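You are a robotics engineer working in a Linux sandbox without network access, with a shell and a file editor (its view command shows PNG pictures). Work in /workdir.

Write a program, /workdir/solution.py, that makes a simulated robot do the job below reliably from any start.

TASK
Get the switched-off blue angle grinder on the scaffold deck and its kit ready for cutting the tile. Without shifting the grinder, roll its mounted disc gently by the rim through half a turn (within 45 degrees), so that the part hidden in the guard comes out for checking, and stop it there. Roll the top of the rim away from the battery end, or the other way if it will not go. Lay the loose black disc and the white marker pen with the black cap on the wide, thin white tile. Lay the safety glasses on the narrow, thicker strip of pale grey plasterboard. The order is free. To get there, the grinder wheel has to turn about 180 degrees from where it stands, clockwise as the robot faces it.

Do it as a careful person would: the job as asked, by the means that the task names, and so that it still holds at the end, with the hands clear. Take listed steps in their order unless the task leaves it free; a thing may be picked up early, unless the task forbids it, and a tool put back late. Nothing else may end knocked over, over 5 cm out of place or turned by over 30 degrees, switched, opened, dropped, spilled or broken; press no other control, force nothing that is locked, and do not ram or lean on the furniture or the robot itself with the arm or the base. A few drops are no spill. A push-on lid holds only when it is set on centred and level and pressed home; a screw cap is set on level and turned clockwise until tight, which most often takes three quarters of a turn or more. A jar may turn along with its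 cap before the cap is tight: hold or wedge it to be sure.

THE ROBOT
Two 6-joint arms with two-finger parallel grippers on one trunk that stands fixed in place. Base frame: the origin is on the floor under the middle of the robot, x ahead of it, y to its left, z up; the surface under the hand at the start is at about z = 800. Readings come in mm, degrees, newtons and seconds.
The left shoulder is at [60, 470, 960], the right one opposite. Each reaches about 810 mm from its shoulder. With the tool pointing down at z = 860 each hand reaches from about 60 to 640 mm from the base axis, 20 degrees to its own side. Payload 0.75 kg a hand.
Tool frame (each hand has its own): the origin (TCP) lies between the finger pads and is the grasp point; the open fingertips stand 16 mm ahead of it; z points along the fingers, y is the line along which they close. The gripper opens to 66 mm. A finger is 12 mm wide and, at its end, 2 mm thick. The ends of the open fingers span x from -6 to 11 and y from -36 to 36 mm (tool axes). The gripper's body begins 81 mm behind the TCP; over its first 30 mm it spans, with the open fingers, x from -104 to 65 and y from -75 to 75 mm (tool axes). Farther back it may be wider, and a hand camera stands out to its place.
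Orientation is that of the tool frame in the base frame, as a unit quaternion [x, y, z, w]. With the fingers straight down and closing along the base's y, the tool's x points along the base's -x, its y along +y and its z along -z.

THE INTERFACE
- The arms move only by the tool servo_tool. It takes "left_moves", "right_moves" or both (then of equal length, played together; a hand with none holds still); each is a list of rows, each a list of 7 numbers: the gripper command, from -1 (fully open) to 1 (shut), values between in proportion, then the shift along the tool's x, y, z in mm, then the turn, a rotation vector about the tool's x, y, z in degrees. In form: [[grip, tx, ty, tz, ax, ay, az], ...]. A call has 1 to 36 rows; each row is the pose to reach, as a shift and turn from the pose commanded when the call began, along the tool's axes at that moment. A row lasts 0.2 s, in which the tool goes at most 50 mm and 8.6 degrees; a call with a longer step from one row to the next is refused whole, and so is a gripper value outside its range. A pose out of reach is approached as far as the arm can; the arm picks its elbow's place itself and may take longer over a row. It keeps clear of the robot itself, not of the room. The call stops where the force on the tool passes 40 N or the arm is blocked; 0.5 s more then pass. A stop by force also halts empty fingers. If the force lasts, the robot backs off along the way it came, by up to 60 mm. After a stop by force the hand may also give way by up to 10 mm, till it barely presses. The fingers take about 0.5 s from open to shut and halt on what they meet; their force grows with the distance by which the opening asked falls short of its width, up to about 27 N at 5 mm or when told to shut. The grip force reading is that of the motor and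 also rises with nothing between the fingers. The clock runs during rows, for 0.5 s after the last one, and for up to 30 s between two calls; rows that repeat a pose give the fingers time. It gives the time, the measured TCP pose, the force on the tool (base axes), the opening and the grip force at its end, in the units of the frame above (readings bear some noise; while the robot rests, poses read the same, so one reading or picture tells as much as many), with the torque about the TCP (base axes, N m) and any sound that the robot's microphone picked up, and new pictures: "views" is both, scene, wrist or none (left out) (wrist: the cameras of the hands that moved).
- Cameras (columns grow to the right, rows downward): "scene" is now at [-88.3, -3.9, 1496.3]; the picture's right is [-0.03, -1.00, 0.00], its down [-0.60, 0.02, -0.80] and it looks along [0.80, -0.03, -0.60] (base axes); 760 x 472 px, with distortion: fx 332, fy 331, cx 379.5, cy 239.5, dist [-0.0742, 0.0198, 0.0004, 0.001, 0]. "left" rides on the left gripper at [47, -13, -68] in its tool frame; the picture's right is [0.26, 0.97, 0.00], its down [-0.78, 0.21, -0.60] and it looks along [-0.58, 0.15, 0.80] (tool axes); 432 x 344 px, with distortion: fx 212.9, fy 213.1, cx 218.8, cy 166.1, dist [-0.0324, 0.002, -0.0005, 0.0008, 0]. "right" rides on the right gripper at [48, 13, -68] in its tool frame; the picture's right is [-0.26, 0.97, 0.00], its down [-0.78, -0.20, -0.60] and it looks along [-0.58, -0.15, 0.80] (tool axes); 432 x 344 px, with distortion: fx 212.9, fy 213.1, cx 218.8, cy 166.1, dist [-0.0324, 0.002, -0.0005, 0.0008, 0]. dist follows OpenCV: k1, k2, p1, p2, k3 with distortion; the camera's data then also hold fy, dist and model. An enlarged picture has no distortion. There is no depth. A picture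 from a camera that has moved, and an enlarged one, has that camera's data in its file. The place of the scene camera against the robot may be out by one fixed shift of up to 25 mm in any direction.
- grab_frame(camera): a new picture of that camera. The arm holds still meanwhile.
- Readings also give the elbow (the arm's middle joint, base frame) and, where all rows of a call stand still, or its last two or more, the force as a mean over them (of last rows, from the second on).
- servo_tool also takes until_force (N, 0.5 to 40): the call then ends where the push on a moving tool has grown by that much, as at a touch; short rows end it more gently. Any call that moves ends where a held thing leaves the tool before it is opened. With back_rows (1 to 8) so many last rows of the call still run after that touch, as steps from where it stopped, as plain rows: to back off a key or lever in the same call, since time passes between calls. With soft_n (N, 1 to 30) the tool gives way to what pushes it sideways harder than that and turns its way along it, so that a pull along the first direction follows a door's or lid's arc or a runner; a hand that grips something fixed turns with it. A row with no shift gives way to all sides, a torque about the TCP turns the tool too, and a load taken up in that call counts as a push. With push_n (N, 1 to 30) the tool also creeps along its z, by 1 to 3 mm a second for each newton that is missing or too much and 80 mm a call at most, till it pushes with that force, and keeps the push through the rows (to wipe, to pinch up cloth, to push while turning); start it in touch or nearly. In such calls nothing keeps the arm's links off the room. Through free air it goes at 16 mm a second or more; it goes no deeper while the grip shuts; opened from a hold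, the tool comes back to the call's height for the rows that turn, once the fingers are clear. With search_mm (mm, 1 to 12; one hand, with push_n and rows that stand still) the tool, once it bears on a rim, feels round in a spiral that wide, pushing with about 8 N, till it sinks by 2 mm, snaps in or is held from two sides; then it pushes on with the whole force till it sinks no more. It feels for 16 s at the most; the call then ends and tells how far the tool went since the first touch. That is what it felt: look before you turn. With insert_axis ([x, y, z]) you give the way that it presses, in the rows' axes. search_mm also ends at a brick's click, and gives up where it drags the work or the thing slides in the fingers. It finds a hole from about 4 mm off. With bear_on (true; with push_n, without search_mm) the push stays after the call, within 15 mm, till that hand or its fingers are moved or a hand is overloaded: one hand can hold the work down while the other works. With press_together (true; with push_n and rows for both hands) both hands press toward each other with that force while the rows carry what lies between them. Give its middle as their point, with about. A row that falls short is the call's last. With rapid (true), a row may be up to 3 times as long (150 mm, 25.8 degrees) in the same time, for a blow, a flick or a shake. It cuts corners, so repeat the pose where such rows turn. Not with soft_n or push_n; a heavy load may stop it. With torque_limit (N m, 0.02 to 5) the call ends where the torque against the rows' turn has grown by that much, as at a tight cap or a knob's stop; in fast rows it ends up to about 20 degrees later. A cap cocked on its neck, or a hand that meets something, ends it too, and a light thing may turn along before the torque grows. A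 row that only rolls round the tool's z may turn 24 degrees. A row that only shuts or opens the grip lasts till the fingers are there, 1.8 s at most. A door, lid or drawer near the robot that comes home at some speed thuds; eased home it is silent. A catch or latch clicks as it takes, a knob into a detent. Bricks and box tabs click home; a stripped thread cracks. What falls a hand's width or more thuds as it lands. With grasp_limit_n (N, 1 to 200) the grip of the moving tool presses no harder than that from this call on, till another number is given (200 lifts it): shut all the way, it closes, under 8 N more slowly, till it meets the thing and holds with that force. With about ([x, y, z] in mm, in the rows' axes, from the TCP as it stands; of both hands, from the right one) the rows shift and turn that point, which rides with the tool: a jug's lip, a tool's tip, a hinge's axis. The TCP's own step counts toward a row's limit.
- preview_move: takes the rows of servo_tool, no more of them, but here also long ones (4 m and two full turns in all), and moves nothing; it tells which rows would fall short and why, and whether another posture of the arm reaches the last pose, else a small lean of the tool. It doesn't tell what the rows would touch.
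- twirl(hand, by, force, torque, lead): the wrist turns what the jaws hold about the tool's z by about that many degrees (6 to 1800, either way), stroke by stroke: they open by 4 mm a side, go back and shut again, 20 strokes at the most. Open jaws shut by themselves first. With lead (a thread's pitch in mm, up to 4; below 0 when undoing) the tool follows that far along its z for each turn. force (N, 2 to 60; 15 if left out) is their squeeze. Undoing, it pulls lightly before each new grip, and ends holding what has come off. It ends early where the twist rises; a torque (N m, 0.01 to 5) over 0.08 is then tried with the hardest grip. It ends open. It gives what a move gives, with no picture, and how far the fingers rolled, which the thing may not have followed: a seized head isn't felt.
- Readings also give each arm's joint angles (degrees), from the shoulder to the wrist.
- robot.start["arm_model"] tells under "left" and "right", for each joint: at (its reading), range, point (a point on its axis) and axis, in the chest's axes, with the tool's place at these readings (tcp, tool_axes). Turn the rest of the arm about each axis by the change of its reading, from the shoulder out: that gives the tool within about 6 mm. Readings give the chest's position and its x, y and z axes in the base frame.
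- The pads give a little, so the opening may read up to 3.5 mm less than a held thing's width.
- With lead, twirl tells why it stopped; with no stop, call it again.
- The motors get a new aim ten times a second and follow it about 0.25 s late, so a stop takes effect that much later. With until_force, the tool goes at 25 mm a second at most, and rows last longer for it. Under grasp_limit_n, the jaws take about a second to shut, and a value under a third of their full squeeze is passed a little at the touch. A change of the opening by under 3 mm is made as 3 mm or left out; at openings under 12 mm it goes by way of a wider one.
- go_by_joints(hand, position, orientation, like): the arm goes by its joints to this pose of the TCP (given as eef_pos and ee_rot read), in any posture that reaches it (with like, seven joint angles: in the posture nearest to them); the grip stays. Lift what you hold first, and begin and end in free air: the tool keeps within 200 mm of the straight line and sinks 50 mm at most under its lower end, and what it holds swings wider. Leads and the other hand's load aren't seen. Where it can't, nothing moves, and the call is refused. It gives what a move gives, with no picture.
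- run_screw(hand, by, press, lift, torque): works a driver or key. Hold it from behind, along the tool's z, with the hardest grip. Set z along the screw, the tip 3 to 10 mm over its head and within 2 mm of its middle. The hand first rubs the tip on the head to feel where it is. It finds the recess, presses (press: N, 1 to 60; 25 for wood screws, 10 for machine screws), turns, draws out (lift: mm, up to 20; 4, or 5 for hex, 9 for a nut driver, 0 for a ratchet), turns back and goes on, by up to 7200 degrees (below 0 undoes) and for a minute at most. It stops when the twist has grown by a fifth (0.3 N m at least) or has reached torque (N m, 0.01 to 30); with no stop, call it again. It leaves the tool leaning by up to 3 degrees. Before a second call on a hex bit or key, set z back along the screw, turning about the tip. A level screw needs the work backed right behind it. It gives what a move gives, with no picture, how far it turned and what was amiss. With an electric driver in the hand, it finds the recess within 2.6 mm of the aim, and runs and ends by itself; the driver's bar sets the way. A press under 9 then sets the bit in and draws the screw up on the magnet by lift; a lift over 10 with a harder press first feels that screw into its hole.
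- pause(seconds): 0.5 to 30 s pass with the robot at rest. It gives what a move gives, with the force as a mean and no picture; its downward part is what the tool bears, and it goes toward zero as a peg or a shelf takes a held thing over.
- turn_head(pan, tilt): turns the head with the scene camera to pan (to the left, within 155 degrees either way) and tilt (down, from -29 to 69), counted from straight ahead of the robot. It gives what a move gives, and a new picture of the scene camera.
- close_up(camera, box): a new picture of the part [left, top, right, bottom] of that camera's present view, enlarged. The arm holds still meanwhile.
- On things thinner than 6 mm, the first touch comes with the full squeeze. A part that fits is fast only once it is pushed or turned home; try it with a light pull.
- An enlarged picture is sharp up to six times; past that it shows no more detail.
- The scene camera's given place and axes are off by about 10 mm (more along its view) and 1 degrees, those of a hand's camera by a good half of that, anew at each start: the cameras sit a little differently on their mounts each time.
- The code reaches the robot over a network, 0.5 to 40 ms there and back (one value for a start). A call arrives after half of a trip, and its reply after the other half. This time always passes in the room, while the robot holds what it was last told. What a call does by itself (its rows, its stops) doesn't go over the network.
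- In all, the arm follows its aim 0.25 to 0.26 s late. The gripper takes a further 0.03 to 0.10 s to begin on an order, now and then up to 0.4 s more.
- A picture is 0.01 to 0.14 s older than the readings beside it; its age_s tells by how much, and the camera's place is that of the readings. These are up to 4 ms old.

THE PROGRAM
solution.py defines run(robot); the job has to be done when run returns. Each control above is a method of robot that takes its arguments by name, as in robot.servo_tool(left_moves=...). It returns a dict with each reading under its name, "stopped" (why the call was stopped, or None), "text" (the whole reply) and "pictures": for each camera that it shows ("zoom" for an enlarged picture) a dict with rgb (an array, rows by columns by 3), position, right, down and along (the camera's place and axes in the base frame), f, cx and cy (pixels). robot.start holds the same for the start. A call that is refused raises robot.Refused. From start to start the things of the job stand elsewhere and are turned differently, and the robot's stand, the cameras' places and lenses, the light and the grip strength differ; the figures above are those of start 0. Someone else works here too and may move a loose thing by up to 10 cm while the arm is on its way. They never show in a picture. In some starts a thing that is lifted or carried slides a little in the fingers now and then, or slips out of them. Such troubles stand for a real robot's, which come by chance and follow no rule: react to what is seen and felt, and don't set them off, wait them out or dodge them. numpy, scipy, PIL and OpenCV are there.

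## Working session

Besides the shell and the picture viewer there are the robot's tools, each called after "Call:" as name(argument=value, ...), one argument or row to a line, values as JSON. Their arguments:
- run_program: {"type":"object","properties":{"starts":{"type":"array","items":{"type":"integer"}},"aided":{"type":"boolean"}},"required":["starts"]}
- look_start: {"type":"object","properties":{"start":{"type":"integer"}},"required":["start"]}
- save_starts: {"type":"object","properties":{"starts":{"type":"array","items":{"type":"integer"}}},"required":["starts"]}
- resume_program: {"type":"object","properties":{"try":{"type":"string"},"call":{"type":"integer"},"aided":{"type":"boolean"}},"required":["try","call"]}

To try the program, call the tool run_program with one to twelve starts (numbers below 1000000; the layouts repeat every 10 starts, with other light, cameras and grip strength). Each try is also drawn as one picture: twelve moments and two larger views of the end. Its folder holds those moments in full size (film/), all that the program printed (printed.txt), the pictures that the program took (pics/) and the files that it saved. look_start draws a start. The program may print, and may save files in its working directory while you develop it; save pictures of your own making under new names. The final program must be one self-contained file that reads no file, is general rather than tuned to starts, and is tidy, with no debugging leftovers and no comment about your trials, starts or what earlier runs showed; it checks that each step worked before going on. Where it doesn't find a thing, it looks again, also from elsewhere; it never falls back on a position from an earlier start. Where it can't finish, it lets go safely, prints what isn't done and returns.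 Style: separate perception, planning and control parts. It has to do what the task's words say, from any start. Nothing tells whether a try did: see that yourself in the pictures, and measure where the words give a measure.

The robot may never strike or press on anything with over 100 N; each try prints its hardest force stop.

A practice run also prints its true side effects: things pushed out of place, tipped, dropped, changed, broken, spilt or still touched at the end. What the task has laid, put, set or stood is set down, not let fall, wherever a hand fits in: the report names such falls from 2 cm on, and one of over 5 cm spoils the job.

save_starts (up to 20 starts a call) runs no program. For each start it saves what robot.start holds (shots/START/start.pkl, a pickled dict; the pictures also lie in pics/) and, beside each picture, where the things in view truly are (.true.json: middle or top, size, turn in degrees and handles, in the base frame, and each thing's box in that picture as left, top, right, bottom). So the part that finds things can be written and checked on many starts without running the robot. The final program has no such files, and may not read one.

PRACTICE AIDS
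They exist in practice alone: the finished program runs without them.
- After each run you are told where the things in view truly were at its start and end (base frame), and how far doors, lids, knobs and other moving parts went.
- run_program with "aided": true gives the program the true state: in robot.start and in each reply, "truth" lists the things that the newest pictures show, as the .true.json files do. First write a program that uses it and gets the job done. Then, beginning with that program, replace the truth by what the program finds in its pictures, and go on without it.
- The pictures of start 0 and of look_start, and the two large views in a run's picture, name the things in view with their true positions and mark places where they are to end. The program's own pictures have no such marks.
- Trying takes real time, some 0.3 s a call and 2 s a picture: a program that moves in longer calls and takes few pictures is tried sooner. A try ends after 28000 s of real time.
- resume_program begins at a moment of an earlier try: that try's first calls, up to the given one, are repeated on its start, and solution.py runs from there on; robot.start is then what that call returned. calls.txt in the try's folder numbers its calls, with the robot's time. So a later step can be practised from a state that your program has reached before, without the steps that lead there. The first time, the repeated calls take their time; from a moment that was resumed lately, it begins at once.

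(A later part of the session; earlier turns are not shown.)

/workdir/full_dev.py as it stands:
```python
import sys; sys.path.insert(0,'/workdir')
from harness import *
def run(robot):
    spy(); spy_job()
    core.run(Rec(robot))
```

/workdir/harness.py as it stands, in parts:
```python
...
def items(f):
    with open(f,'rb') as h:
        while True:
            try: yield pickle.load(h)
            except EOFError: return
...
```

View /workdir/runs/025_start123/film.png

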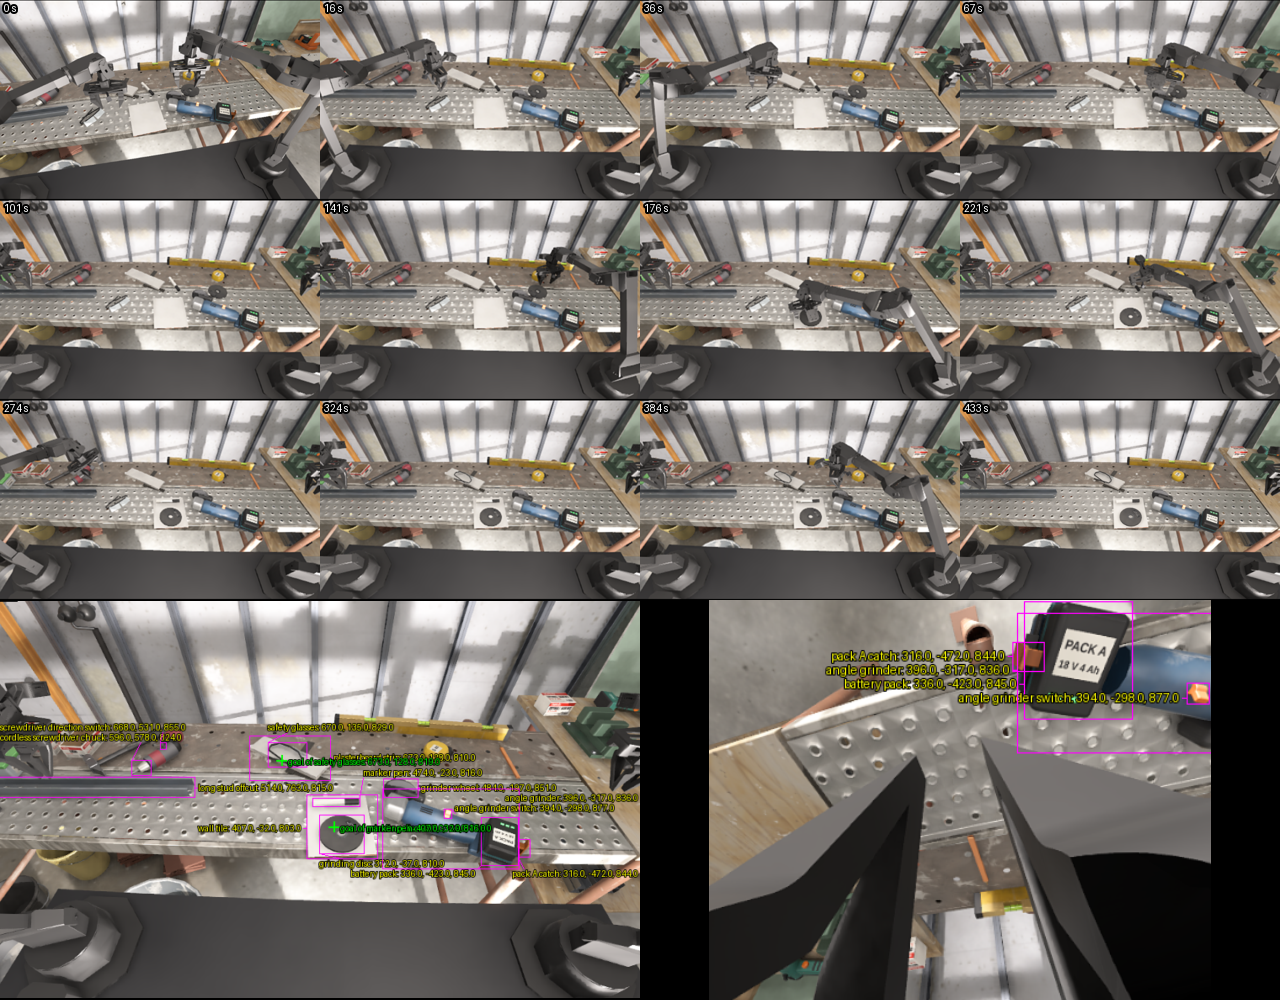

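```bash
cd /workdir; cmp core.py solution.py && echo same; cp solution.py tmp/solution_026.py; grep -n "open(\|pickle\|truth\|import " solution.py
```

```text
same
6:import contextlib
7:import copy
8:import functools
9:import itertools
10:from dataclasses import dataclass, field, replace
12:import cv2
13:import numpy as np
14:from scipy import ndimage
15:from scipy.optimize import least_squares, linprog
16:from scipy.spatial import cKDTree
17:from scipy.spatial.transform import Rotation
```

Call:
run_program(
  starts=[200,211,222,233,244,255,266,277,288,299],
  aided=false,
)

```text
start 200: the program ran to its end; ended at 456 s after 239 calls; force stops 0; side effects: none; picture: runs/026_start200/film.png
truly, at the start (base frame, mm): grinder wheel middle [485.0, -198.0, 851.0], turned to -0.0 degrees (shut 0.0, open 360.0); grinding disc middle [572.0, -327.0, 803.0], turned 30.0 degrees; wall tile middle [426.0, -17.0, 803.0], turned 87.0 degrees; marker pen middle [646.0, -134.0, 809.0], turned 36.0 degrees; safety glasses middle [366.0, 325.0, 813.0], turned 83.0 degrees; plasterboard strip middle [673.0, 128.0, 810.0], turned -122.0 degrees; angle grinder switch middle [394.0, -298.0, 877.0], turned to -0.0 degrees (shut 0.0, open 60.0); angle grinder middle [396.0, -317.0, 836.0], turned 67.0 degrees; battery pack middle [336.0, -423.0, 845.0], turned 67.0 degrees; pack A catch middle [316.0, -472.0, 844.0], turned to -0.0 degrees (shut 0.0, open 28.0); steel square middle [660.0, 36.0, 802.0], turned -22.0 degrees
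truly, at the end (base frame, mm): grinder wheel middle [486.0, -198.0, 851.0], turned to 183.3 degrees (shut 0.0, open 360.0); grinding disc middle [397.0, -33.0, 810.0], turned 114.0 degrees; wall tile middle [428.0, -17.0, 803.0], turned 87.0 degrees; marker pen middle [494.0, -30.0, 816.0], turned 88.0 degrees; safety glasses middle [665.0, 134.0, 829.0], turned 57.0 degrees; plasterboard strip middle [673.0, 128.0, 810.0], turned -122.0 degrees; pack A catch middle [316.0, -471.0, 844.0], turned to -0.0 degrees (shut 0.0, open 28.0); battery pack middle [337.0, -423.0, 845.0], turned 66.0 degrees; angle grinder switch middle [396.0, -299.0, 877.0], turned to -0.0 degrees (shut 0.0, open 60.0); angle grinder middle [397.0, -318.0, 836.0], turned 66.0 degrees; cordless screwdriver chuck middle [596.0, 578.0, 824.0], turned to -0.0 degrees (shut 0.0, open 360.0); long stud offcut middle [514.0, 763.0, 815.0], turned -89.0 degrees; screwdriver direction switch middle [668.0, 531.0, 855.0], turned to -0.0 degrees (shut 0.0, open 60.0)
truly, parts that move: grinder wheel turns from 0 (shut) to 360 (open) degrees: -0 at the start, -0.5 to 183.3 on the way, 183.3 at the end; angle grinder switch turns from 0 (shut) to 60 (open) degrees: -0 at the start, -0 to -0 on the way, -0 at the end; pack A catch turns from 0 (shut) to 28 (open) degrees: -0 at the start, -0 to -0 on the way, -0 at the end; cordless screwdriver chuck turns from 0 (shut) to 360 (open) degrees: -0 at the start, -0 to -0 on the way, -0 at the end; screwdriver direction switch turns from 0 (shut) to 60 (open) degrees: -0 at the start, -0 to -0 on the way, -0 at the end
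Setback: the hand's camera does not show the loose disc at the expected place.
Done: all three things are laid, and the wheel has turned by 178 degrees.

start 211: the program ran to its end; ended at 432 s after 225 calls; force stops 0; side effects: none; picture: runs/026_start211/film.png
truly, at the start (base frame, mm): grinder wheel middle [435.0, -198.0, 851.0], turned to -0.0 degrees (shut 0.0, open 360.0); grinding disc middle [522.0, -327.0, 803.0], turned 30.0 degrees; wall tile middle [371.0, 37.0, 803.0], turned 112.0 degrees; marker pen middle [544.0, -171.0, 809.0], turned -101.0 degrees; safety glasses middle [398.0, 261.0, 813.0], turned -178.0 degrees; plasterboard strip middle [623.0, 128.0, 810.0], turned -122.0 degrees; angle grinder switch middle [344.0, -298.0, 877.0], turned to -0.0 degrees (shut 0.0, open 60.0); angle grinder middle [346.0, -317.0, 836.0], turned 67.0 degrees; steel square middle [610.0, 36.0, 802.0], turned -22.0 degrees; battery pack middle [286.0, -423.0, 845.0], turned 67.0 degrees; pack A catch middle [266.0, -472.0, 844.0], turned to -0.0 degrees (shut 0.0, open 28.0)
truly, at the end (base frame, mm): grinder wheel middle [435.0, -198.0, 851.0], turned to 181.9 degrees (shut 0.0, open 360.0); grinding disc middle [377.0, 6.0, 810.0], turned 157.0 degrees; wall tile middle [372.0, 34.0, 803.0], turned 112.0 degrees; marker pen middle [343.0, 93.0, 816.0], turned -159.0 degrees; safety glasses middle [609.0, 130.0, 829.0], turned 62.0 degrees; plasterboard strip middle [623.0, 128.0, 810.0], turned -122.0 degrees; pack A catch middle [266.0, -471.0, 844.0], turned to -0.0 degrees (shut 0.0, open 28.0); battery pack middle [286.0, -423.0, 845.0], turned 67.0 degrees; angle grinder switch middle [345.0, -298.0, 877.0],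 turned to -0.0 degrees (shut 0.0, open 60.0); cordless screwdriver chuck middle [546.0, 578.0, 824.0], turned to -0.0 degrees (shut 0.0, open 360.0); angle grinder middle [347.0, -317.0, 836.0], turned 67.0 degrees; screwdriver direction switch middle [618.0, 531.0, 855.0], turned to -0.0 degrees (shut 0.0, open 60.0); long stud offcut middle [464.0, 763.0, 815.0], turned -89.0 degrees; cordless screwdriver run button middle [625.0, 557.0, 824.0], slid to -0.0 (shut 0.0, open 4.0); cordless screwdriver middle [644.0, 543.0, 824.0], turned 144.0 degrees; carpenter pencil middle [630.0, -600.0, 803.0], turned 0.0 degrees
truly, parts that move: grinder wheel turns from 0 (shut) to 360 (open) degrees: -0 at the start, -0 to 181.9 on the way, 181.9 at the end; angle grinder switch turns from 0 (shut) to 60 (open) degrees: -0 at the start, -0 to -0 on the way, -0 at the end; pack A catch turns from 0 (shut) to 28 (open) degrees: -0 at the start, -0 to -0 on the way, -0 at the end; cordless screwdriver chuck turns from 0 (shut) to 360 (open) degrees: -0 at the start, -0 to -0 on the way, -0 at the end; screwdriver direction switch turns from 0 (shut) to 60 (open) degrees: -0 at the start, -0 to -0 on the way, -0 at the end; cordless screwdriver run button slides from 0 (shut) to 4 (open) mm: -0 at the start, -0 to -0 on the way, -0 at the end
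Setback: the right arm stopped in row 4 (right hand): the held thing left the tool; the commanded pose is now the measured one.
Done: all three things are laid, and the wheel has turned by 179 degrees.

start 222: the program ran to its end; ended at 417 s after 221 calls; force stops 0; side effects: none; picture: runs/026_start222/film.png
truly, at the start (base frame, mm): grinder wheel middle [435.0, -148.0, 851.0], turned to -0.0 degrees (shut 0.0, open 360.0); grinding disc middle [522.0, -277.0, 803.0], turned 30.0 degrees; wall tile middle [362.0, 92.0, 803.0], turned 106.0 degrees; marker pen middle [560.0, -66.0, 809.0], turned -36.0 degrees; safety glasses middle [373.0, 349.0, 813.0], turned 118.0 degrees; plasterboard strip middle [623.0, 178.0, 810.0], turned -122.0 degrees; angle grinder switch middle [344.0, -248.0, 877.0], turned to -0.0 degrees (shut 0.0, open 60.0); angle grinder middle [346.0, -267.0, 836.0], turned 67.0 degrees; battery pack middle [286.0, -373.0, 845.0], turned 67.0 degrees; pack A catch middle [266.0, -422.0, 844.0], turned to -0.0 degrees (shut 0.0, open 28.0); steel square middle [610.0, 86.0, 802.0], turned -22.0 degrees; tape measure middle [655.0, -304.0, 818.0], turned -40.0 degrees
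truly, at the end (base frame, mm): grinder wheel middle [435.0, -148.0, 851.0], turned to 183.0 degrees (shut 0.0, open 360.0); grinding disc middle [339.0, 67.0, 810.0], turned -53.0 degrees; wall tile middle [366.0, 93.0, 803.0], turned 106.0 degrees; marker pen middle [429.0, 112.0, 816.0], turned -74.0 degrees; safety glasses middle [612.0, 184.0, 829.0], turned 57.0 degrees; plasterboard strip middle [623.0, 178.0, 810.0], turned -122.0 degrees; pack A catch middle [266.0, -422.0, 844.0], turned to -0.0 degrees (shut 0.0, open 28.0); battery pack middle [286.0, -373.0, 845.0], turned 67.0 degrees; angle grinder switch middle [345.0, -248.0, 877.0], turned to -0.0 degrees (shut 0.0, open 60.0); cordless screwdriver chuck middle [546.0, 628.0, 824.0], turned to -0.0 degrees (shut 0.0, open 360.0); screwdriver direction switch middle [618.0, 581.0, 855.0], turned to -0.0 degrees (shut 0.0, open 60.0); angle grinder middle [346.0, -267.0, 836.0], turned 67.0 degrees; long stud offcut middle [464.0, 813.0, 815.0], turned -89.0 degrees; carpenter pencil middle [630.0, -550.0, 803.0], turned 0.0 degrees; cordless screwdriver middle [644.0, 593.0, 824.0], turned 144.0 degrees
truly, parts that move: grinder wheel turns from 0 (shut) to 360 (open) degrees: -0 at the start, -0 to 183 on the way, 183 at the end; angle grinder switch turns from 0 (shut) to 60 (open) degrees: -0 at the start, -0 to -0 on the way, -0 at the end; pack A catch turns from 0 (shut) to 28 (open) degrees: -0 at the start, -0 to -0 on the way, -0 at the end; cordless screwdriver chuck turns from 0 (shut) to 360 (open) degrees: -0 at the start, -0 to -0 on the way, -0 at the end; screwdriver direction switch turns from 0 (shut) to 60 (open) degrees: -0 at the start, -0 to -0 on the way, -0 at the end
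Done: all three things are laid, and the wheel has turned by 179 degrees.

start 233: the program ran to its end; ended at 440 s after 231 calls; force stops 0; side effects: none; picture: runs/026_start233/film.png
truly, at the start (base frame, mm): grinder wheel middle [485.0, -198.0, 851.0], turned to -0.0 degrees (shut 0.0, open 360.0); grinding disc middle [572.0, -327.0, 803.0], turned 30.0 degrees; wall tile middle [407.0, -32.0, 803.0], turned 95.0 degrees; marker pen middle [626.0, -63.0, 809.0], turned -155.0 degrees; safety glasses middle [464.0, 259.0, 813.0], turned -45.0 degrees; plasterboard strip middle [673.0, 128.0, 810.0], turned -122.0 degrees; angle grinder switch middle [394.0, -298.0, 877.0], turned to -0.0 degrees (shut 0.0, open 60.0); angle grinder middle [396.0, -317.0, 836.0], turned 67.0 degrees; battery pack middle [336.0, -423.0, 845.0], turned 67.0 degrees; pack A catch middle [316.0, -472.0, 844.0], turned to -0.0 degrees (shut 0.0, open 28.0)
truly, at the end (base frame, mm): grinder wheel middle [484.0, -197.0, 851.0], turned to 186.4 degrees (shut 0.0, open 360.0); grinding disc middle [371.0, -34.0, 810.0], turned -148.0 degrees; wall tile middle [407.0, -32.0, 803.0], turned 95.0 degrees; marker pen middle [474.0, -33.0, 816.0], turned -86.0 degrees; safety glasses middle [672.0, 134.0, 829.0], turned 55.0 degrees; plasterboard strip middle [673.0, 128.0, 810.0], turned -122.0 degrees; pack A catch middle [316.0, -472.0, 844.0], turned to -0.0 degrees (shut 0.0, open 28.0); battery pack middle [336.0, -423.0, 845.0], turned 67.0 degrees; angle grinder switch middle [394.0, -298.0, 877.0], turned to -0.0 degrees (shut 0.0, open 60.0); angle grinder middle [396.0, -317.0, 836.0], turned 67.0 degrees; cordless screwdriver chuck middle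 [596.0, 578.0, 824.0], turned to -0.0 degrees (shut 0.0, open 360.0); long stud offcut middle [514.0, 763.0, 815.0], turned -89.0 degrees; screwdriver direction switch middle [668.0, 531.0, 855.0], turned to -0.0 degrees (shut 0.0, open 60.0)
truly, parts that move: grinder wheel turns from 0 (shut) to 360 (open) degrees: -0 at the start, -0 to 186.4 on the way, 186.4 at the end; angle grinder switch turns from 0 (shut) to 60 (open) degrees: -0 at the start, -0 to -0 on the way, -0 at the end; pack A catch turns from 0 (shut) to 28 (open) degrees: -0 at the start, -0 to -0 on the way, -0 at the end; cordless screwdriver chuck turns from 0 (shut) to 360 (open) degrees: -0 at the start, -0 to -0 on the way, -0 at the end; screwdriver direction switch turns from 0 (shut) to 60 (open) degrees: -0 at the start, -0 to -0 on the way, -0 at the end
Done: all three things are laid, and the wheel has turned by 178 degrees.

start 244: the program ran to its end; ended at 412 s after 223 calls; force stops 0; side effects: none; picture: runs/026_start244/film.png
truly, at the start (base frame, mm): grinder wheel middle [435.0, -248.0, 851.0], turned to -0.0 degrees (shut 0.0, open 360.0); grinding disc middle [522.0, -377.0, 803.0], turned 30.0 degrees; wall tile middle [384.0, 0.0, 803.0], turned -2.0 degrees; marker pen middle [636.0, -109.0, 809.0], turned -162.0 degrees; safety glasses middle [371.0, 262.0, 813.0], turned 99.0 degrees; plasterboard strip middle [623.0, 78.0, 810.0], turned -122.0 degrees; angle grinder switch middle [344.0, -348.0, 877.0], turned to -0.0 degrees (shut 0.0, open 60.0); angle grinder middle [346.0, -367.0, 836.0], turned 67.0 degrees; steel square middle [610.0, -14.0, 802.0], turned -22.0 degrees; battery pack middle [286.0, -473.0, 845.0],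 turned 67.0 degrees; pack A catch middle [266.0, -522.0, 844.0], turned to -0.0 degrees (shut 0.0, open 28.0)
truly, at the end (base frame, mm): grinder wheel middle [436.0, -248.0, 851.0], turned to 186.7 degrees (shut 0.0, open 360.0); grinding disc middle [369.0, 31.0, 810.0], turned -18.0 degrees; wall tile middle [384.0, -2.0, 803.0], turned -1.0 degrees; marker pen middle [380.0, -67.0, 816.0], turned 179.0 degrees; safety glasses middle [616.0, 82.0, 829.0], turned 58.0 degrees; plasterboard strip middle [623.0, 78.0, 810.0], turned -122.0 degrees; pack A catch middle [266.0, -521.0, 844.0], turned to -0.0 degrees (shut 0.0, open 28.0); battery pack middle [287.0, -473.0, 845.0], turned 66.0 degrees; angle grinder switch middle [345.0, -348.0, 877.0], turned to -0.0 degrees (shut 0.0, open 60.0); angle grinder middle [347.0, -368.0, 836.0], turned 66.0 degrees; cordless screwdriver chuck middle [546.0, 528.0, 824.0], turned to -0.0 degrees (shut 0.0, open 360.0); long stud offcut middle [464.0, 713.0, 815.0], turned -89.0 degrees; screwdriver direction switch middle [618.0, 481.0, 855.0], turned to -0.0 degrees (shut 0.0, open 60.0); cordless screwdriver run button middle [625.0, 507.0, 824.0], slid to -0.0 (shut 0.0, open 4.0); cordless screwdriver middle [644.0, 493.0, 824.0], turned 144.0 degrees; carpenter pencil middle [630.0, -650.0, 803.0], turned 0.0 degrees
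truly, parts that move: grinder wheel turns from 0 (shut) to 360 (open) degrees: -0 at the start, -0.8 to 186.7 on the way, 186.7 at the end; angle grinder switch turns from 0 (shut) to 60 (open) degrees: -0 at the start, -0 to -0 on the way, -0 at the end; pack A catch turns from 0 (shut) to 28 (open) degrees: -0 at the start, -0 to -0 on the way, -0 at the end; cordless screwdriver chuck turns from 0 (shut) to 360 (open) degrees: -0 at the start, -0 to -0 on the way, -0 at the end; screwdriver direction switch turns from 0 (shut) to 60 (open) degrees: -0 at the start, -0 to -0 on the way, -0 at the end; cordless screwdriver run button slides from 0 (shut) to 4 (open) mm: -0 at the start, -0 to -0 on the way, -0 at the end
Done: all three things are laid, and the wheel has turned by 181 degrees.

start 255: the program ran to its end; ended at 433 s after 223 calls; force stops 0; side effects: none; picture: runs/026_start255/film.png
truly, at the start (base frame, mm): grinder wheel middle [485.0, -148.0, 851.0], turned to -0.0 degrees (shut 0.0, open 360.0); grinding disc middle [572.0, -277.0, 803.0], turned 30.0 degrees; wall tile middle [412.0, 116.0, 803.0], turned -85.0 degrees; marker pen middle [647.0, -111.0, 809.0], turned 37.0 degrees; safety glasses middle [417.0, 320.0, 813.0], turned 124.0 degrees; plasterboard strip middle [673.0, 178.0, 810.0], turned -122.0 degrees; angle grinder switch middle [394.0, -248.0, 877.0], turned to -0.0 degrees (shut 0.0, open 60.0); angle grinder middle [396.0, -267.0, 836.0], turned 67.0 degrees; battery pack middle [336.0, -373.0, 845.0], turned 67.0 degrees; pack A catch middle [316.0, -422.0, 844.0], turned to -0.0 degrees (shut 0.0, open 28.0); steel square middle [660.0, 86.0, 802.0], turned -22.0 degrees
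truly, at the end (base frame, mm): grinder wheel middle [485.0, -148.0, 851.0], turned to 177.9 degrees (shut 0.0, open 360.0); grinding disc middle [381.0, 97.0, 810.0], turned 46.0 degrees; wall tile middle [408.0, 115.0, 803.0], turned -85.0 degrees; marker pen middle [475.0, 114.0, 816.0], turned 94.0 degrees; safety glasses middle [664.0, 178.0, 829.0], turned 58.0 degrees; plasterboard strip middle [673.0, 178.0, 810.0], turned -122.0 degrees; pack A catch middle [316.0, -422.0, 844.0], turned to -0.0 degrees (shut 0.0, open 28.0); battery pack middle [336.0, -373.0, 845.0], turned 67.0 degrees; angle grinder switch middle [395.0, -248.0, 877.0], turned to -0.0 degrees (shut 0.0, open 60.0); cordless screwdriver chuck middle [596.0, 628.0, 824.0], turned to -0.0 degrees (shut 0.0, open 360.0); angle grinder middle [396.0, -267.0, 836.0], turned 67.0 degrees; long stud offcut middle [514.0, 813.0, 815.0], turned -89.0 degrees; screwdriver direction switch middle [668.0, 581.0, 855.0], turned to -0.0 degrees (shut 0.0, open 60.0)
truly, parts that move: grinder wheel turns from 0 (shut) to 360 (open) degrees: -0 at the start, -0.6 to 177.9 on the way, 177.9 at the end; angle grinder switch turns from 0 (shut) to 60 (open) degrees: -0 at the start, -0 to -0 on the way, -0 at the end; pack A catch turns from 0 (shut) to 28 (open) degrees: -0 at the start, -0 to -0 on the way, -0 at the end; cordless screwdriver chuck turns from 0 (shut) to 360 (open) degrees: -0 at the start, -0 to -0 on the way, -0 at the end; screwdriver direction switch turns from 0 (shut) to 60 (open) degrees: -0 at the start, -0 to -0 on the way, -0 at the end
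Done: all three things are laid, and the wheel has turned by 180 degrees.

start 266: the program ran to its end; ended at 598 s after 297 calls; force stops 0; side effects: none; picture: runs/026_start266/film.png
truly, at the start (base frame, mm): grinder wheel middle [435.0, -98.0, 851.0], turned to -0.0 degrees (shut 0.0, open 360.0); grinding disc middle [522.0, -227.0, 803.0], turned 30.0 degrees; wall tile middle [354.0, 133.0, 803.0], turned -95.0 degrees; marker pen middle [574.0, 23.0, 809.0], turned 43.0 degrees; safety glasses middle [362.0, 343.0, 813.0], turned -54.0 degrees; plasterboard strip middle [623.0, 228.0, 810.0], turned -122.0 degrees; angle grinder switch middle [344.0, -198.0, 877.0], turned to -0.0 degrees (shut 0.0, open 60.0); angle grinder middle [346.0, -217.0, 836.0], turned 67.0 degrees; battery pack middle [286.0, -323.0, 845.0], turned 67.0 degrees; pack A catch middle [266.0, -372.0, 844.0], turned to -0.0 degrees (shut 0.0, open 28.0); steel square middle [610.0, 136.0, 802.0], turned -22.0 degrees
truly, at the end (base frame, mm): grinder wheel middle [435.0, -98.0, 851.0], turned to 188.2 degrees (shut 0.0, open 360.0); grinding disc middle [318.0, 120.0, 810.0], turned -48.0 degrees; wall tile middle [352.0, 133.0, 803.0], turned -95.0 degrees; marker pen middle [420.0, 108.0, 816.0], turned 100.0 degrees; safety glasses middle [619.0, 233.0, 829.0], turned 56.0 degrees; plasterboard strip middle [623.0, 228.0, 810.0], turned -122.0 degrees; pack A catch middle [266.0, -372.0, 844.0], turned to -0.0 degrees (shut 0.0, open 28.0); battery pack middle [286.0, -323.0, 845.0], turned 67.0 degrees; cordless screwdriver chuck middle [546.0, 678.0, 824.0], turned to -0.0 degrees (shut 0.0, open 360.0); angle grinder switch middle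 [345.0, -198.0, 877.0], turned to -0.0 degrees (shut 0.0, open 60.0); screwdriver direction switch middle [618.0, 631.0, 855.0], turned to -0.0 degrees (shut 0.0, open 60.0); carpenter pencil middle [630.0, -500.0, 803.0], turned 0.0 degrees; angle grinder middle [346.0, -217.0, 836.0], turned 67.0 degrees; cordless screwdriver middle [644.0, 643.0, 824.0], turned 144.0 degrees
truly, parts that move: grinder wheel turns from 0 (shut) to 360 (open) degrees: -0 at the start, -1.3 to 188.2 on the way, 188.2 at the end; angle grinder switch turns from 0 (shut) to 60 (open) degrees: -0 at the start, -0 to -0 on the way, -0 at the end; pack A catch turns from 0 (shut) to 28 (open) degrees: -0 at the start, -0 to -0 on the way, -0 at the end; cordless screwdriver chuck turns from 0 (shut) to 360 (open) degrees: -0 at the start, -0 to -0 on the way, -0 at the end; screwdriver direction switch turns from 0 (shut) to 60 (open) degrees: -0 at the start, -0 to -0 on the way, -0 at the end
Setback: the hand's camera does not show the marker pen at the expected place.
Done: all three things are laid, and the wheel has turned by 179 degrees.

start 277: the program ran to its end; ended at 437 s after 229 calls; force stops 0; side effects: none; picture: runs/026_start277/film.png
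truly, at the start (base frame, mm): grinder wheel middle [435.0, -198.0, 851.0], turned to -0.0 degrees (shut 0.0, open 360.0); grinding disc middle [522.0, -327.0, 803.0], turned 30.0 degrees; wall tile middle [359.0, 5.0, 803.0], turned 11.0 degrees; marker pen middle [595.0, -166.0, 809.0], turned 14.0 degrees; safety glasses middle [333.0, 276.0, 813.0], turned 122.0 degrees; plasterboard strip middle [623.0, 128.0, 810.0], turned -122.0 degrees; angle grinder switch middle [344.0, -298.0, 877.0], turned to -0.0 degrees (shut 0.0, open 60.0); angle grinder middle [346.0, -317.0, 836.0], turned 67.0 degrees; battery pack middle [286.0, -423.0, 845.0], turned 67.0 degrees; steel square middle [610.0, 36.0, 802.0], turned -22.0 degrees; pack A catch middle [266.0, -472.0, 844.0], turned to -0.0 degrees (shut 0.0, open 28.0); tape measure middle [655.0, -354.0, 818.0], turned -40.0 degrees
truly, at the end (base frame, mm): grinder wheel middle [435.0, -198.0, 851.0], turned to 192.5 degrees (shut 0.0, open 360.0); grinding disc middle [339.0, 36.0, 810.0], turned 40.0 degrees; wall tile middle [360.0, 7.0, 803.0], turned 12.0 degrees; marker pen middle [381.0, -65.0, 816.0], turned -168.0 degrees; safety glasses middle [615.0, 135.0, 829.0], turned 56.0 degrees; plasterboard strip middle [623.0, 128.0, 810.0], turned -122.0 degrees; pack A catch middle [266.0, -471.0, 844.0], turned to -0.0 degrees (shut 0.0, open 28.0); battery pack middle [286.0, -423.0, 845.0], turned 67.0 degrees; angle grinder switch middle [345.0, -298.0, 877.0], turned to -0.0 degrees (shut 0.0, open 60.0); cordless screwdriver chuck middle [546.0, 578.0, 824.0], turned to -0.0 degrees (shut 0.0, open 360.0); angle grinder middle [346.0, -317.0, 836.0], turned 67.0 degrees; long stud offcut middle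 [464.0, 763.0, 815.0], turned -89.0 degrees; screwdriver direction switch middle [618.0, 531.0, 855.0], turned to -0.0 degrees (shut 0.0, open 60.0); cordless screwdriver run button middle [625.0, 557.0, 824.0], slid to -0.0 (shut 0.0, open 4.0); carpenter pencil middle [630.0, -600.0, 803.0], turned 0.0 degrees; cordless screwdriver middle [644.0, 543.0, 824.0], turned 144.0 degrees
truly, parts that move: grinder wheel turns from 0 (shut) to 360 (open) degrees: -0 at the start, -0.2 to 192.5 on the way, 192.5 at the end; angle grinder switch turns from 0 (shut) to 60 (open) degrees: -0 at the start, -0 to -0 on the way, -0 at the end; pack A catch turns from 0 (shut) to 28 (open) degrees: -0 at the start, -0 to -0 on the way, -0 at the end; cordless screwdriver chuck turns from 0 (shut) to 360 (open) degrees: -0 at the start, -0 to -0 on the way, -0 at the end; screwdriver direction switch turns from 0 (shut) to 60 (open) degrees: -0 at the start, -0 to -0 on the way, -0 at the end; cordless screwdriver run button slides from 0 (shut) to 4 (open) mm: -0 at the start, -0 to -0 on the way, -0 at the end
Done: all three things are laid, and the wheel has turned by 177 degrees.

start 288: the program ran to its end; ended at 493 s after 249 calls; force stops 1, the hardest at 40 N; side effects: none; picture: runs/026_start288/film.png
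truly, at the start (base frame, mm): grinder wheel middle [485.0, -148.0, 851.0], turned to -0.0 degrees (shut 0.0, open 360.0); grinding disc middle [572.0, -277.0, 803.0], turned 30.0 degrees; wall tile middle [413.0, 95.0, 803.0], turned 6.0 degrees; marker pen middle [593.0, -16.0, 809.0], turned 21.0 degrees; safety glasses middle [386.0, 303.0, 813.0], turned 107.0 degrees; plasterboard strip middle [673.0, 178.0, 810.0], turned -122.0 degrees; pack A catch middle [316.0, -422.0, 844.0], turned to -0.0 degrees (shut 0.0, open 28.0); steel square middle [660.0, 86.0, 802.0], turned -22.0 degrees; battery pack middle [336.0, -373.0, 845.0], turned 67.0 degrees; angle grinder switch middle [394.0, -248.0, 877.0], turned to -0.0 degrees (shut 0.0, open 60.0); angle grinder middle [396.0, -267.0, 836.0], turned 67.0 degrees
truly, at the end (base frame, mm): grinder wheel middle [486.0, -148.0, 851.0], turned to 184.7 degrees (shut 0.0, open 360.0); grinding disc middle [402.0, 63.0, 810.0], turned 106.0 degrees; wall tile middle [414.0, 93.0, 803.0], turned 6.0 degrees; marker pen middle [403.0, 157.0, 816.0], turned 4.0 degrees; safety glasses middle [663.0, 183.0, 829.0], turned 55.0 degrees; plasterboard strip middle [673.0, 178.0, 810.0], turned -122.0 degrees; pack A catch middle [316.0, -422.0, 844.0], turned to -0.0 degrees (shut 0.0, open 28.0); battery pack middle [337.0, -373.0, 845.0], turned 67.0 degrees; angle grinder switch middle [395.0, -248.0, 877.0], turned to -0.0 degrees (shut 0.0, open 60.0); cordless screwdriver chuck middle [596.0, 628.0, 824.0], turned to -0.0 degrees (shut 0.0, open 360.0); angle grinder middle [397.0, -267.0, 836.0], turned 67.0 degrees; screwdriver direction switch middle [668.0, 581.0, 855.0], turned to -0.0 degrees (shut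 0.0, open 60.0); long stud offcut middle [514.0, 813.0, 815.0], turned -89.0 degrees
truly, parts that move: grinder wheel turns from 0 (shut) to 360 (open) degrees: -0 at the start, -0.4 to 184.7 on the way, 184.7 at the end; pack A catch turns from 0 (shut) to 28 (open) degrees: -0 at the start, -0 to -0 on the way, -0 at the end; angle grinder switch turns from 0 (shut) to 60 (open) degrees: -0 at the start, -0 to -0 on the way, -0 at the end; cordless screwdriver chuck turns from 0 (shut) to 360 (open) degrees: -0 at the start, -0 to -0 on the way, -0 at the end; screwdriver direction switch turns from 0 (shut) to 60 (open) degrees: -0 at the start, -0 to -0 on the way, -0 at the end
Setback: the right arm stopped in row 1 (right hand): the held thing left the tool; the commanded pose is now the measured one.
Done: all three things are laid, and the wheel has turned by 179 degrees.

start 299: the program ran to its end; ended at 428 s after 223 calls; force stops 0; side effects: none; picture: runs/026_start299/film.png
truly, at the start (base frame, mm): grinder wheel middle [435.0, -148.0, 851.0], turned to -0.0 degrees (shut 0.0, open 360.0); grinding disc middle [522.0, -277.0, 803.0], turned 30.0 degrees; wall tile middle [369.0, 81.0, 803.0], turned -105.0 degrees; marker pen middle [619.0, -55.0, 809.0], turned 152.0 degrees; safety glasses middle [373.0, 295.0, 813.0], turned 137.0 degrees; plasterboard strip middle [623.0, 178.0, 810.0], turned -122.0 degrees; angle grinder switch middle [344.0, -248.0, 877.0], turned to -0.0 degrees (shut 0.0, open 60.0); angle grinder middle [346.0, -267.0, 836.0], turned 67.0 degrees; battery pack middle [286.0, -373.0, 845.0], turned 67.0 degrees; steel square middle [610.0, 86.0, 802.0], turned -22.0 degrees; pack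 A catch middle [266.0, -422.0, 844.0], turned to -0.0 degrees (shut 0.0, open 28.0); tape measure middle [655.0, -304.0, 818.0], turned -40.0 degrees
truly, at the end (base frame, mm): grinder wheel middle [435.0, -148.0, 851.0], turned to 193.8 degrees (shut 0.0, open 360.0); grinding disc middle [335.0, 71.0, 810.0], turned -56.0 degrees; wall tile middle [369.0, 81.0, 803.0], turned -105.0 degrees; marker pen middle [436.0, 63.0, 816.0], turned -105.0 degrees; safety glasses middle [610.0, 179.0, 829.0], turned 63.0 degrees; plasterboard strip middle [623.0, 178.0, 810.0], turned -122.0 degrees; pack A catch middle [266.0, -422.0, 844.0], turned to -0.0 degrees (shut 0.0, open 28.0); battery pack middle [286.0, -373.0, 845.0], turned 67.0 degrees; angle grinder switch middle [344.0, -248.0, 877.0], turned to -0.0 degrees (shut 0.0, open 60.0); cordless screwdriver chuck middle [546.0, 628.0, 824.0], turned to -0.0 degrees (shut 0.0, open 360.0); angle grinder middle [346.0, -267.0, 836.0], turned 67.0 degrees; screwdriver direction switch middle [618.0, 581.0, 855.0], turned to -0.0 degrees (shut 0.0, open 60.0); long stud offcut middle [464.0, 813.0, 815.0], turned -89.0 degrees; carpenter pencil middle [630.0, -550.0, 803.0], turned 0.0 degrees
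truly, parts that move: grinder wheel turns from 0 (shut) to 360 (open) degrees: -0 at the start, -0 to 193.8 on the way, 193.8 at the end; angle grinder switch turns from 0 (shut) to 60 (open) degrees: -0 at the start, -0 to -0 on the way, -0 at the end; pack A catch turns from 0 (shut) to 28 (open) degrees: -0 at the start, -0 to -0 on the way, -0 at the end; cordless screwdriver chuck turns from 0 (shut) to 360 (open) degrees: -0 at the start, -0 to -0 on the way, -0 at the end; screwdriver direction switch turns from 0 (shut) to 60 (open) degrees: -0 at the start, -0 to -0 on the way, -0 at the end
Done: all three things are laid, and the wheel has turned by 181 degrees.
```

```bash
cd /workdir; cat > tmp/chk.py <<'EOF'
import numpy as np
# start: disc(x,y), tile(x,y,yaw), pen(x,y,yaw), glasses(x,y), strip(x,y,yaw)
D={200:((397,-33),(428,-17,87),(494,-30,88),(665,134),(673,128,-122)),
211:((377,6),(372,34,112),(343,93,-159),(609,130),(623,128,-122)),
222:((339,67),(366,93,106),(429,112,-74),(612,184),(623,178,-122)),
233:((371,-34),(407,-32,95),(474,-33,-86),(672,134),(673,128,-122)),
244:((369,31),(384,-2,-1),(380,-67,179),(616,82),(623,78,-122)),
255:((381,97),(408,115,-85),(475,114,94),(664,178),(673,178,-122)),
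266:((318,120),(352,133,-95),(420,108,100),(619,233),(623,228,-122)),
277:((339,36),(360,7,12),(381,-65,-168),(615,135),(623,128,-122)),
288:((402,63),(414,93,6),(403,157,4),(663,183),(673,178,-122)),
299:((335,71),(369,81,-105),(436,63,-105),(610,179),(623,178,-122))}
def loc(p,b):
    a=np.radians(b[2]); R=np.array([[np.cos(a),np.sin(a)],[-np.sin(a),np.cos(a)]]); return R@(np.array(p[:2])-b[:2])
for s,(d,t,p,g,st) in D.items():
    H=np.array([85,100]); a=np.radians(p[2]); e=65*np.array([np.cos(a),np.sin(a)])
    print(s,'disc inset %.0f'%((H-abs(loc(d,t))).min()-57.5),'pen inset %.0f'%min((H-abs(loc(np.array(p[:2])+k*e,t))).min() for k in(-1,1)),'glasses in strip',loc(g,st).round())
EOF
python3 tmp/chk.py; ls runs/026_start266 runs/026_start266/film; head -5 runs/026_start266/calls.txt | cut -c1-300; grep -n "close_up" runs/026_start266/calls.txt | cut -c1-60 | awk 'NR%3==0'; grep -n -i "stop" runs/026_start288/calls.txt | cut -c1-300
```

```text
200 disc inset 10 pen inset 10 glasses in strip [ -1. -10.]
211 disc inset -0 pen inset 18 glasses in strip [  6. -13.]
222 disc inset 9 pen inset 19 glasses in strip [  1. -13.]
233 disc inset 6 pen inset 13 glasses in strip [-5. -4.]
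244 disc inset 10 pen inset 17 glasses in strip [ 0. -8.]
255 disc inset 12 pen inset 13 glasses in strip [ 5. -8.]
266 disc inset 10 pen inset 3 glasses in strip [-2. -6.]
277 disc inset 10 pen inset 14 glasses in strip [ -2. -10.]
288 disc inset 12 pen inset 16 glasses in strip [  1. -11.]
299 disc inset 9 pen inset 20 glasses in strip [  6. -12.]
runs/026_start266:
calls.txt
film
film.png
pics
printed.txt
solution.py

runs/026_start266/film:
00_0s.png
01_20s.png
02_40s.png
03_73s.png
04_134s.png
05_172s.png
06_203s.png
07_274s.png
08_325s.png
09_406s.png
10_487s.png
11_598s.png
1 1.1 s turn_head
2 4.7 s servo_tool
3 7.0 s servo_tool
4 9.3 s servo_tool
5 9.4 s close_up
7:7 9.4 s close_up
50:50 100.4 s close_up
103:103 214.4 s close_up
121:121 256.2 s close_up
197:197 416.3 s close_up
235:235 486.6 s close_up
297:297 597.6 s close_up
```

View /workdir/runs/026_start266/film.png

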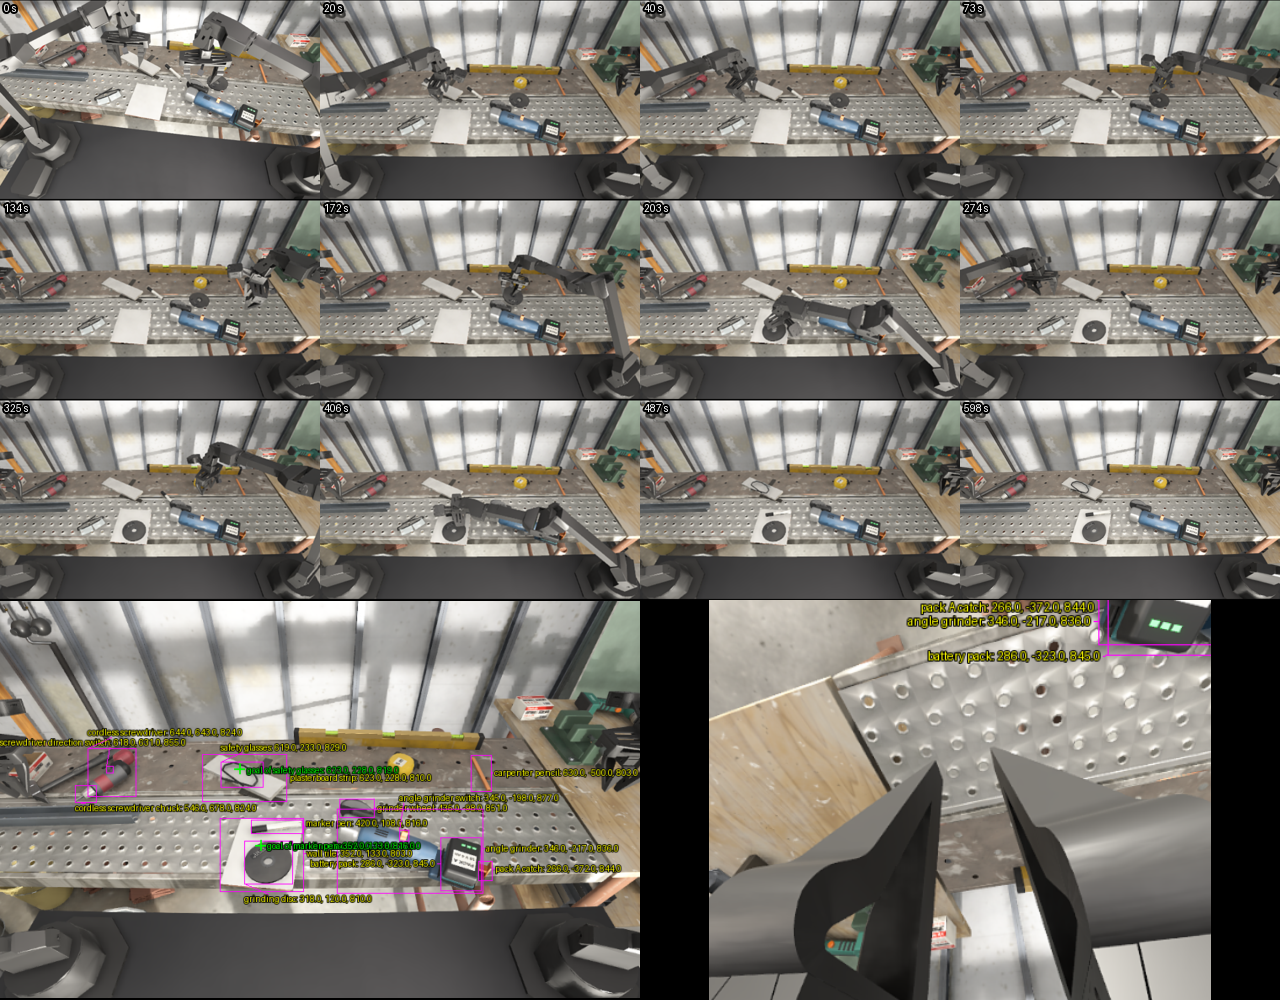

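View /workdir/runs/026_start288/film.png

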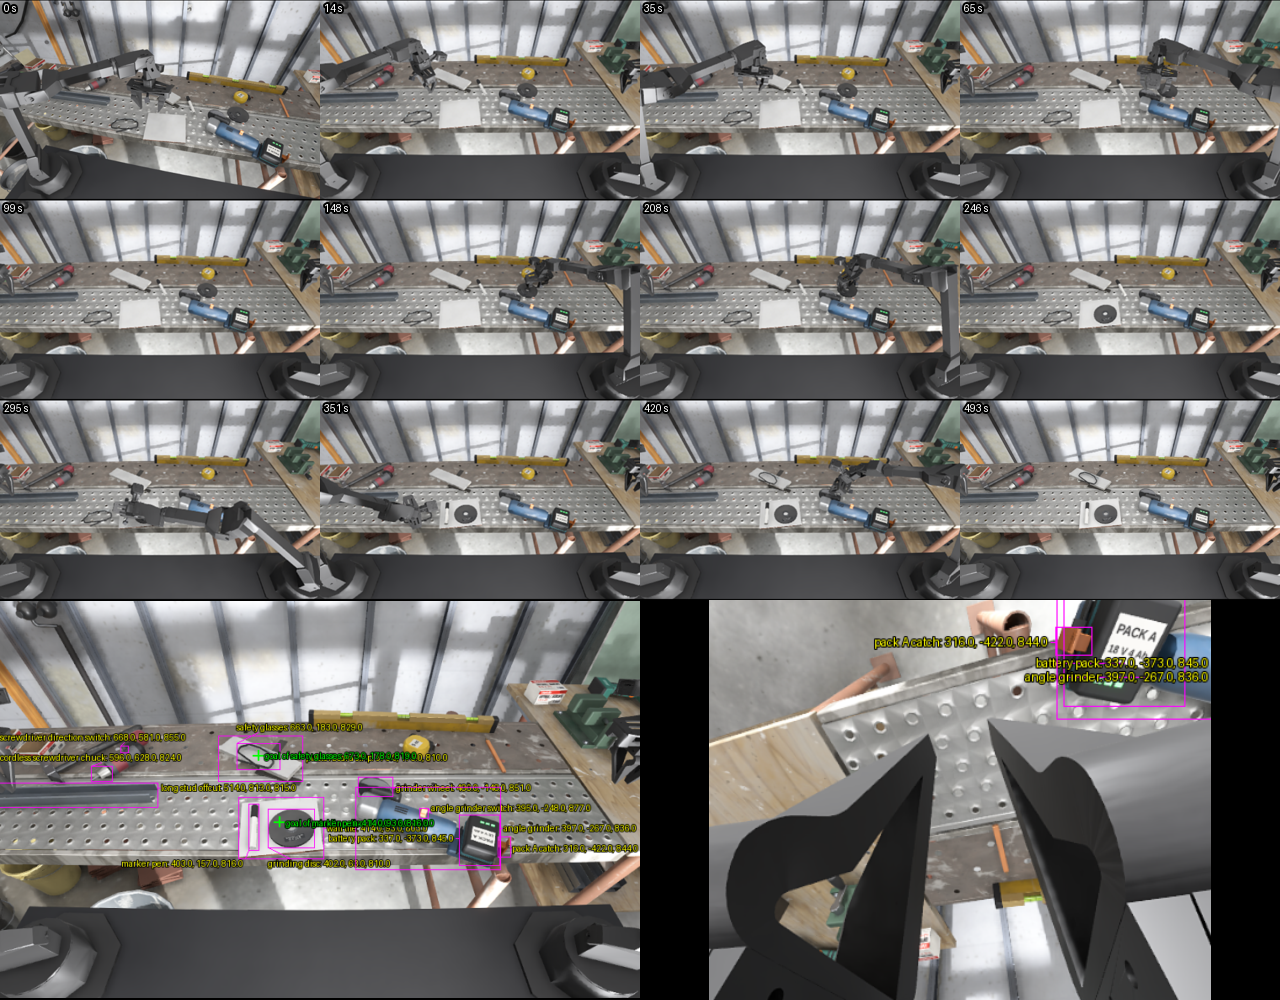

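```bash
cd /workdir; cp full_dev.py solution.py
```

```text
(no output)
```

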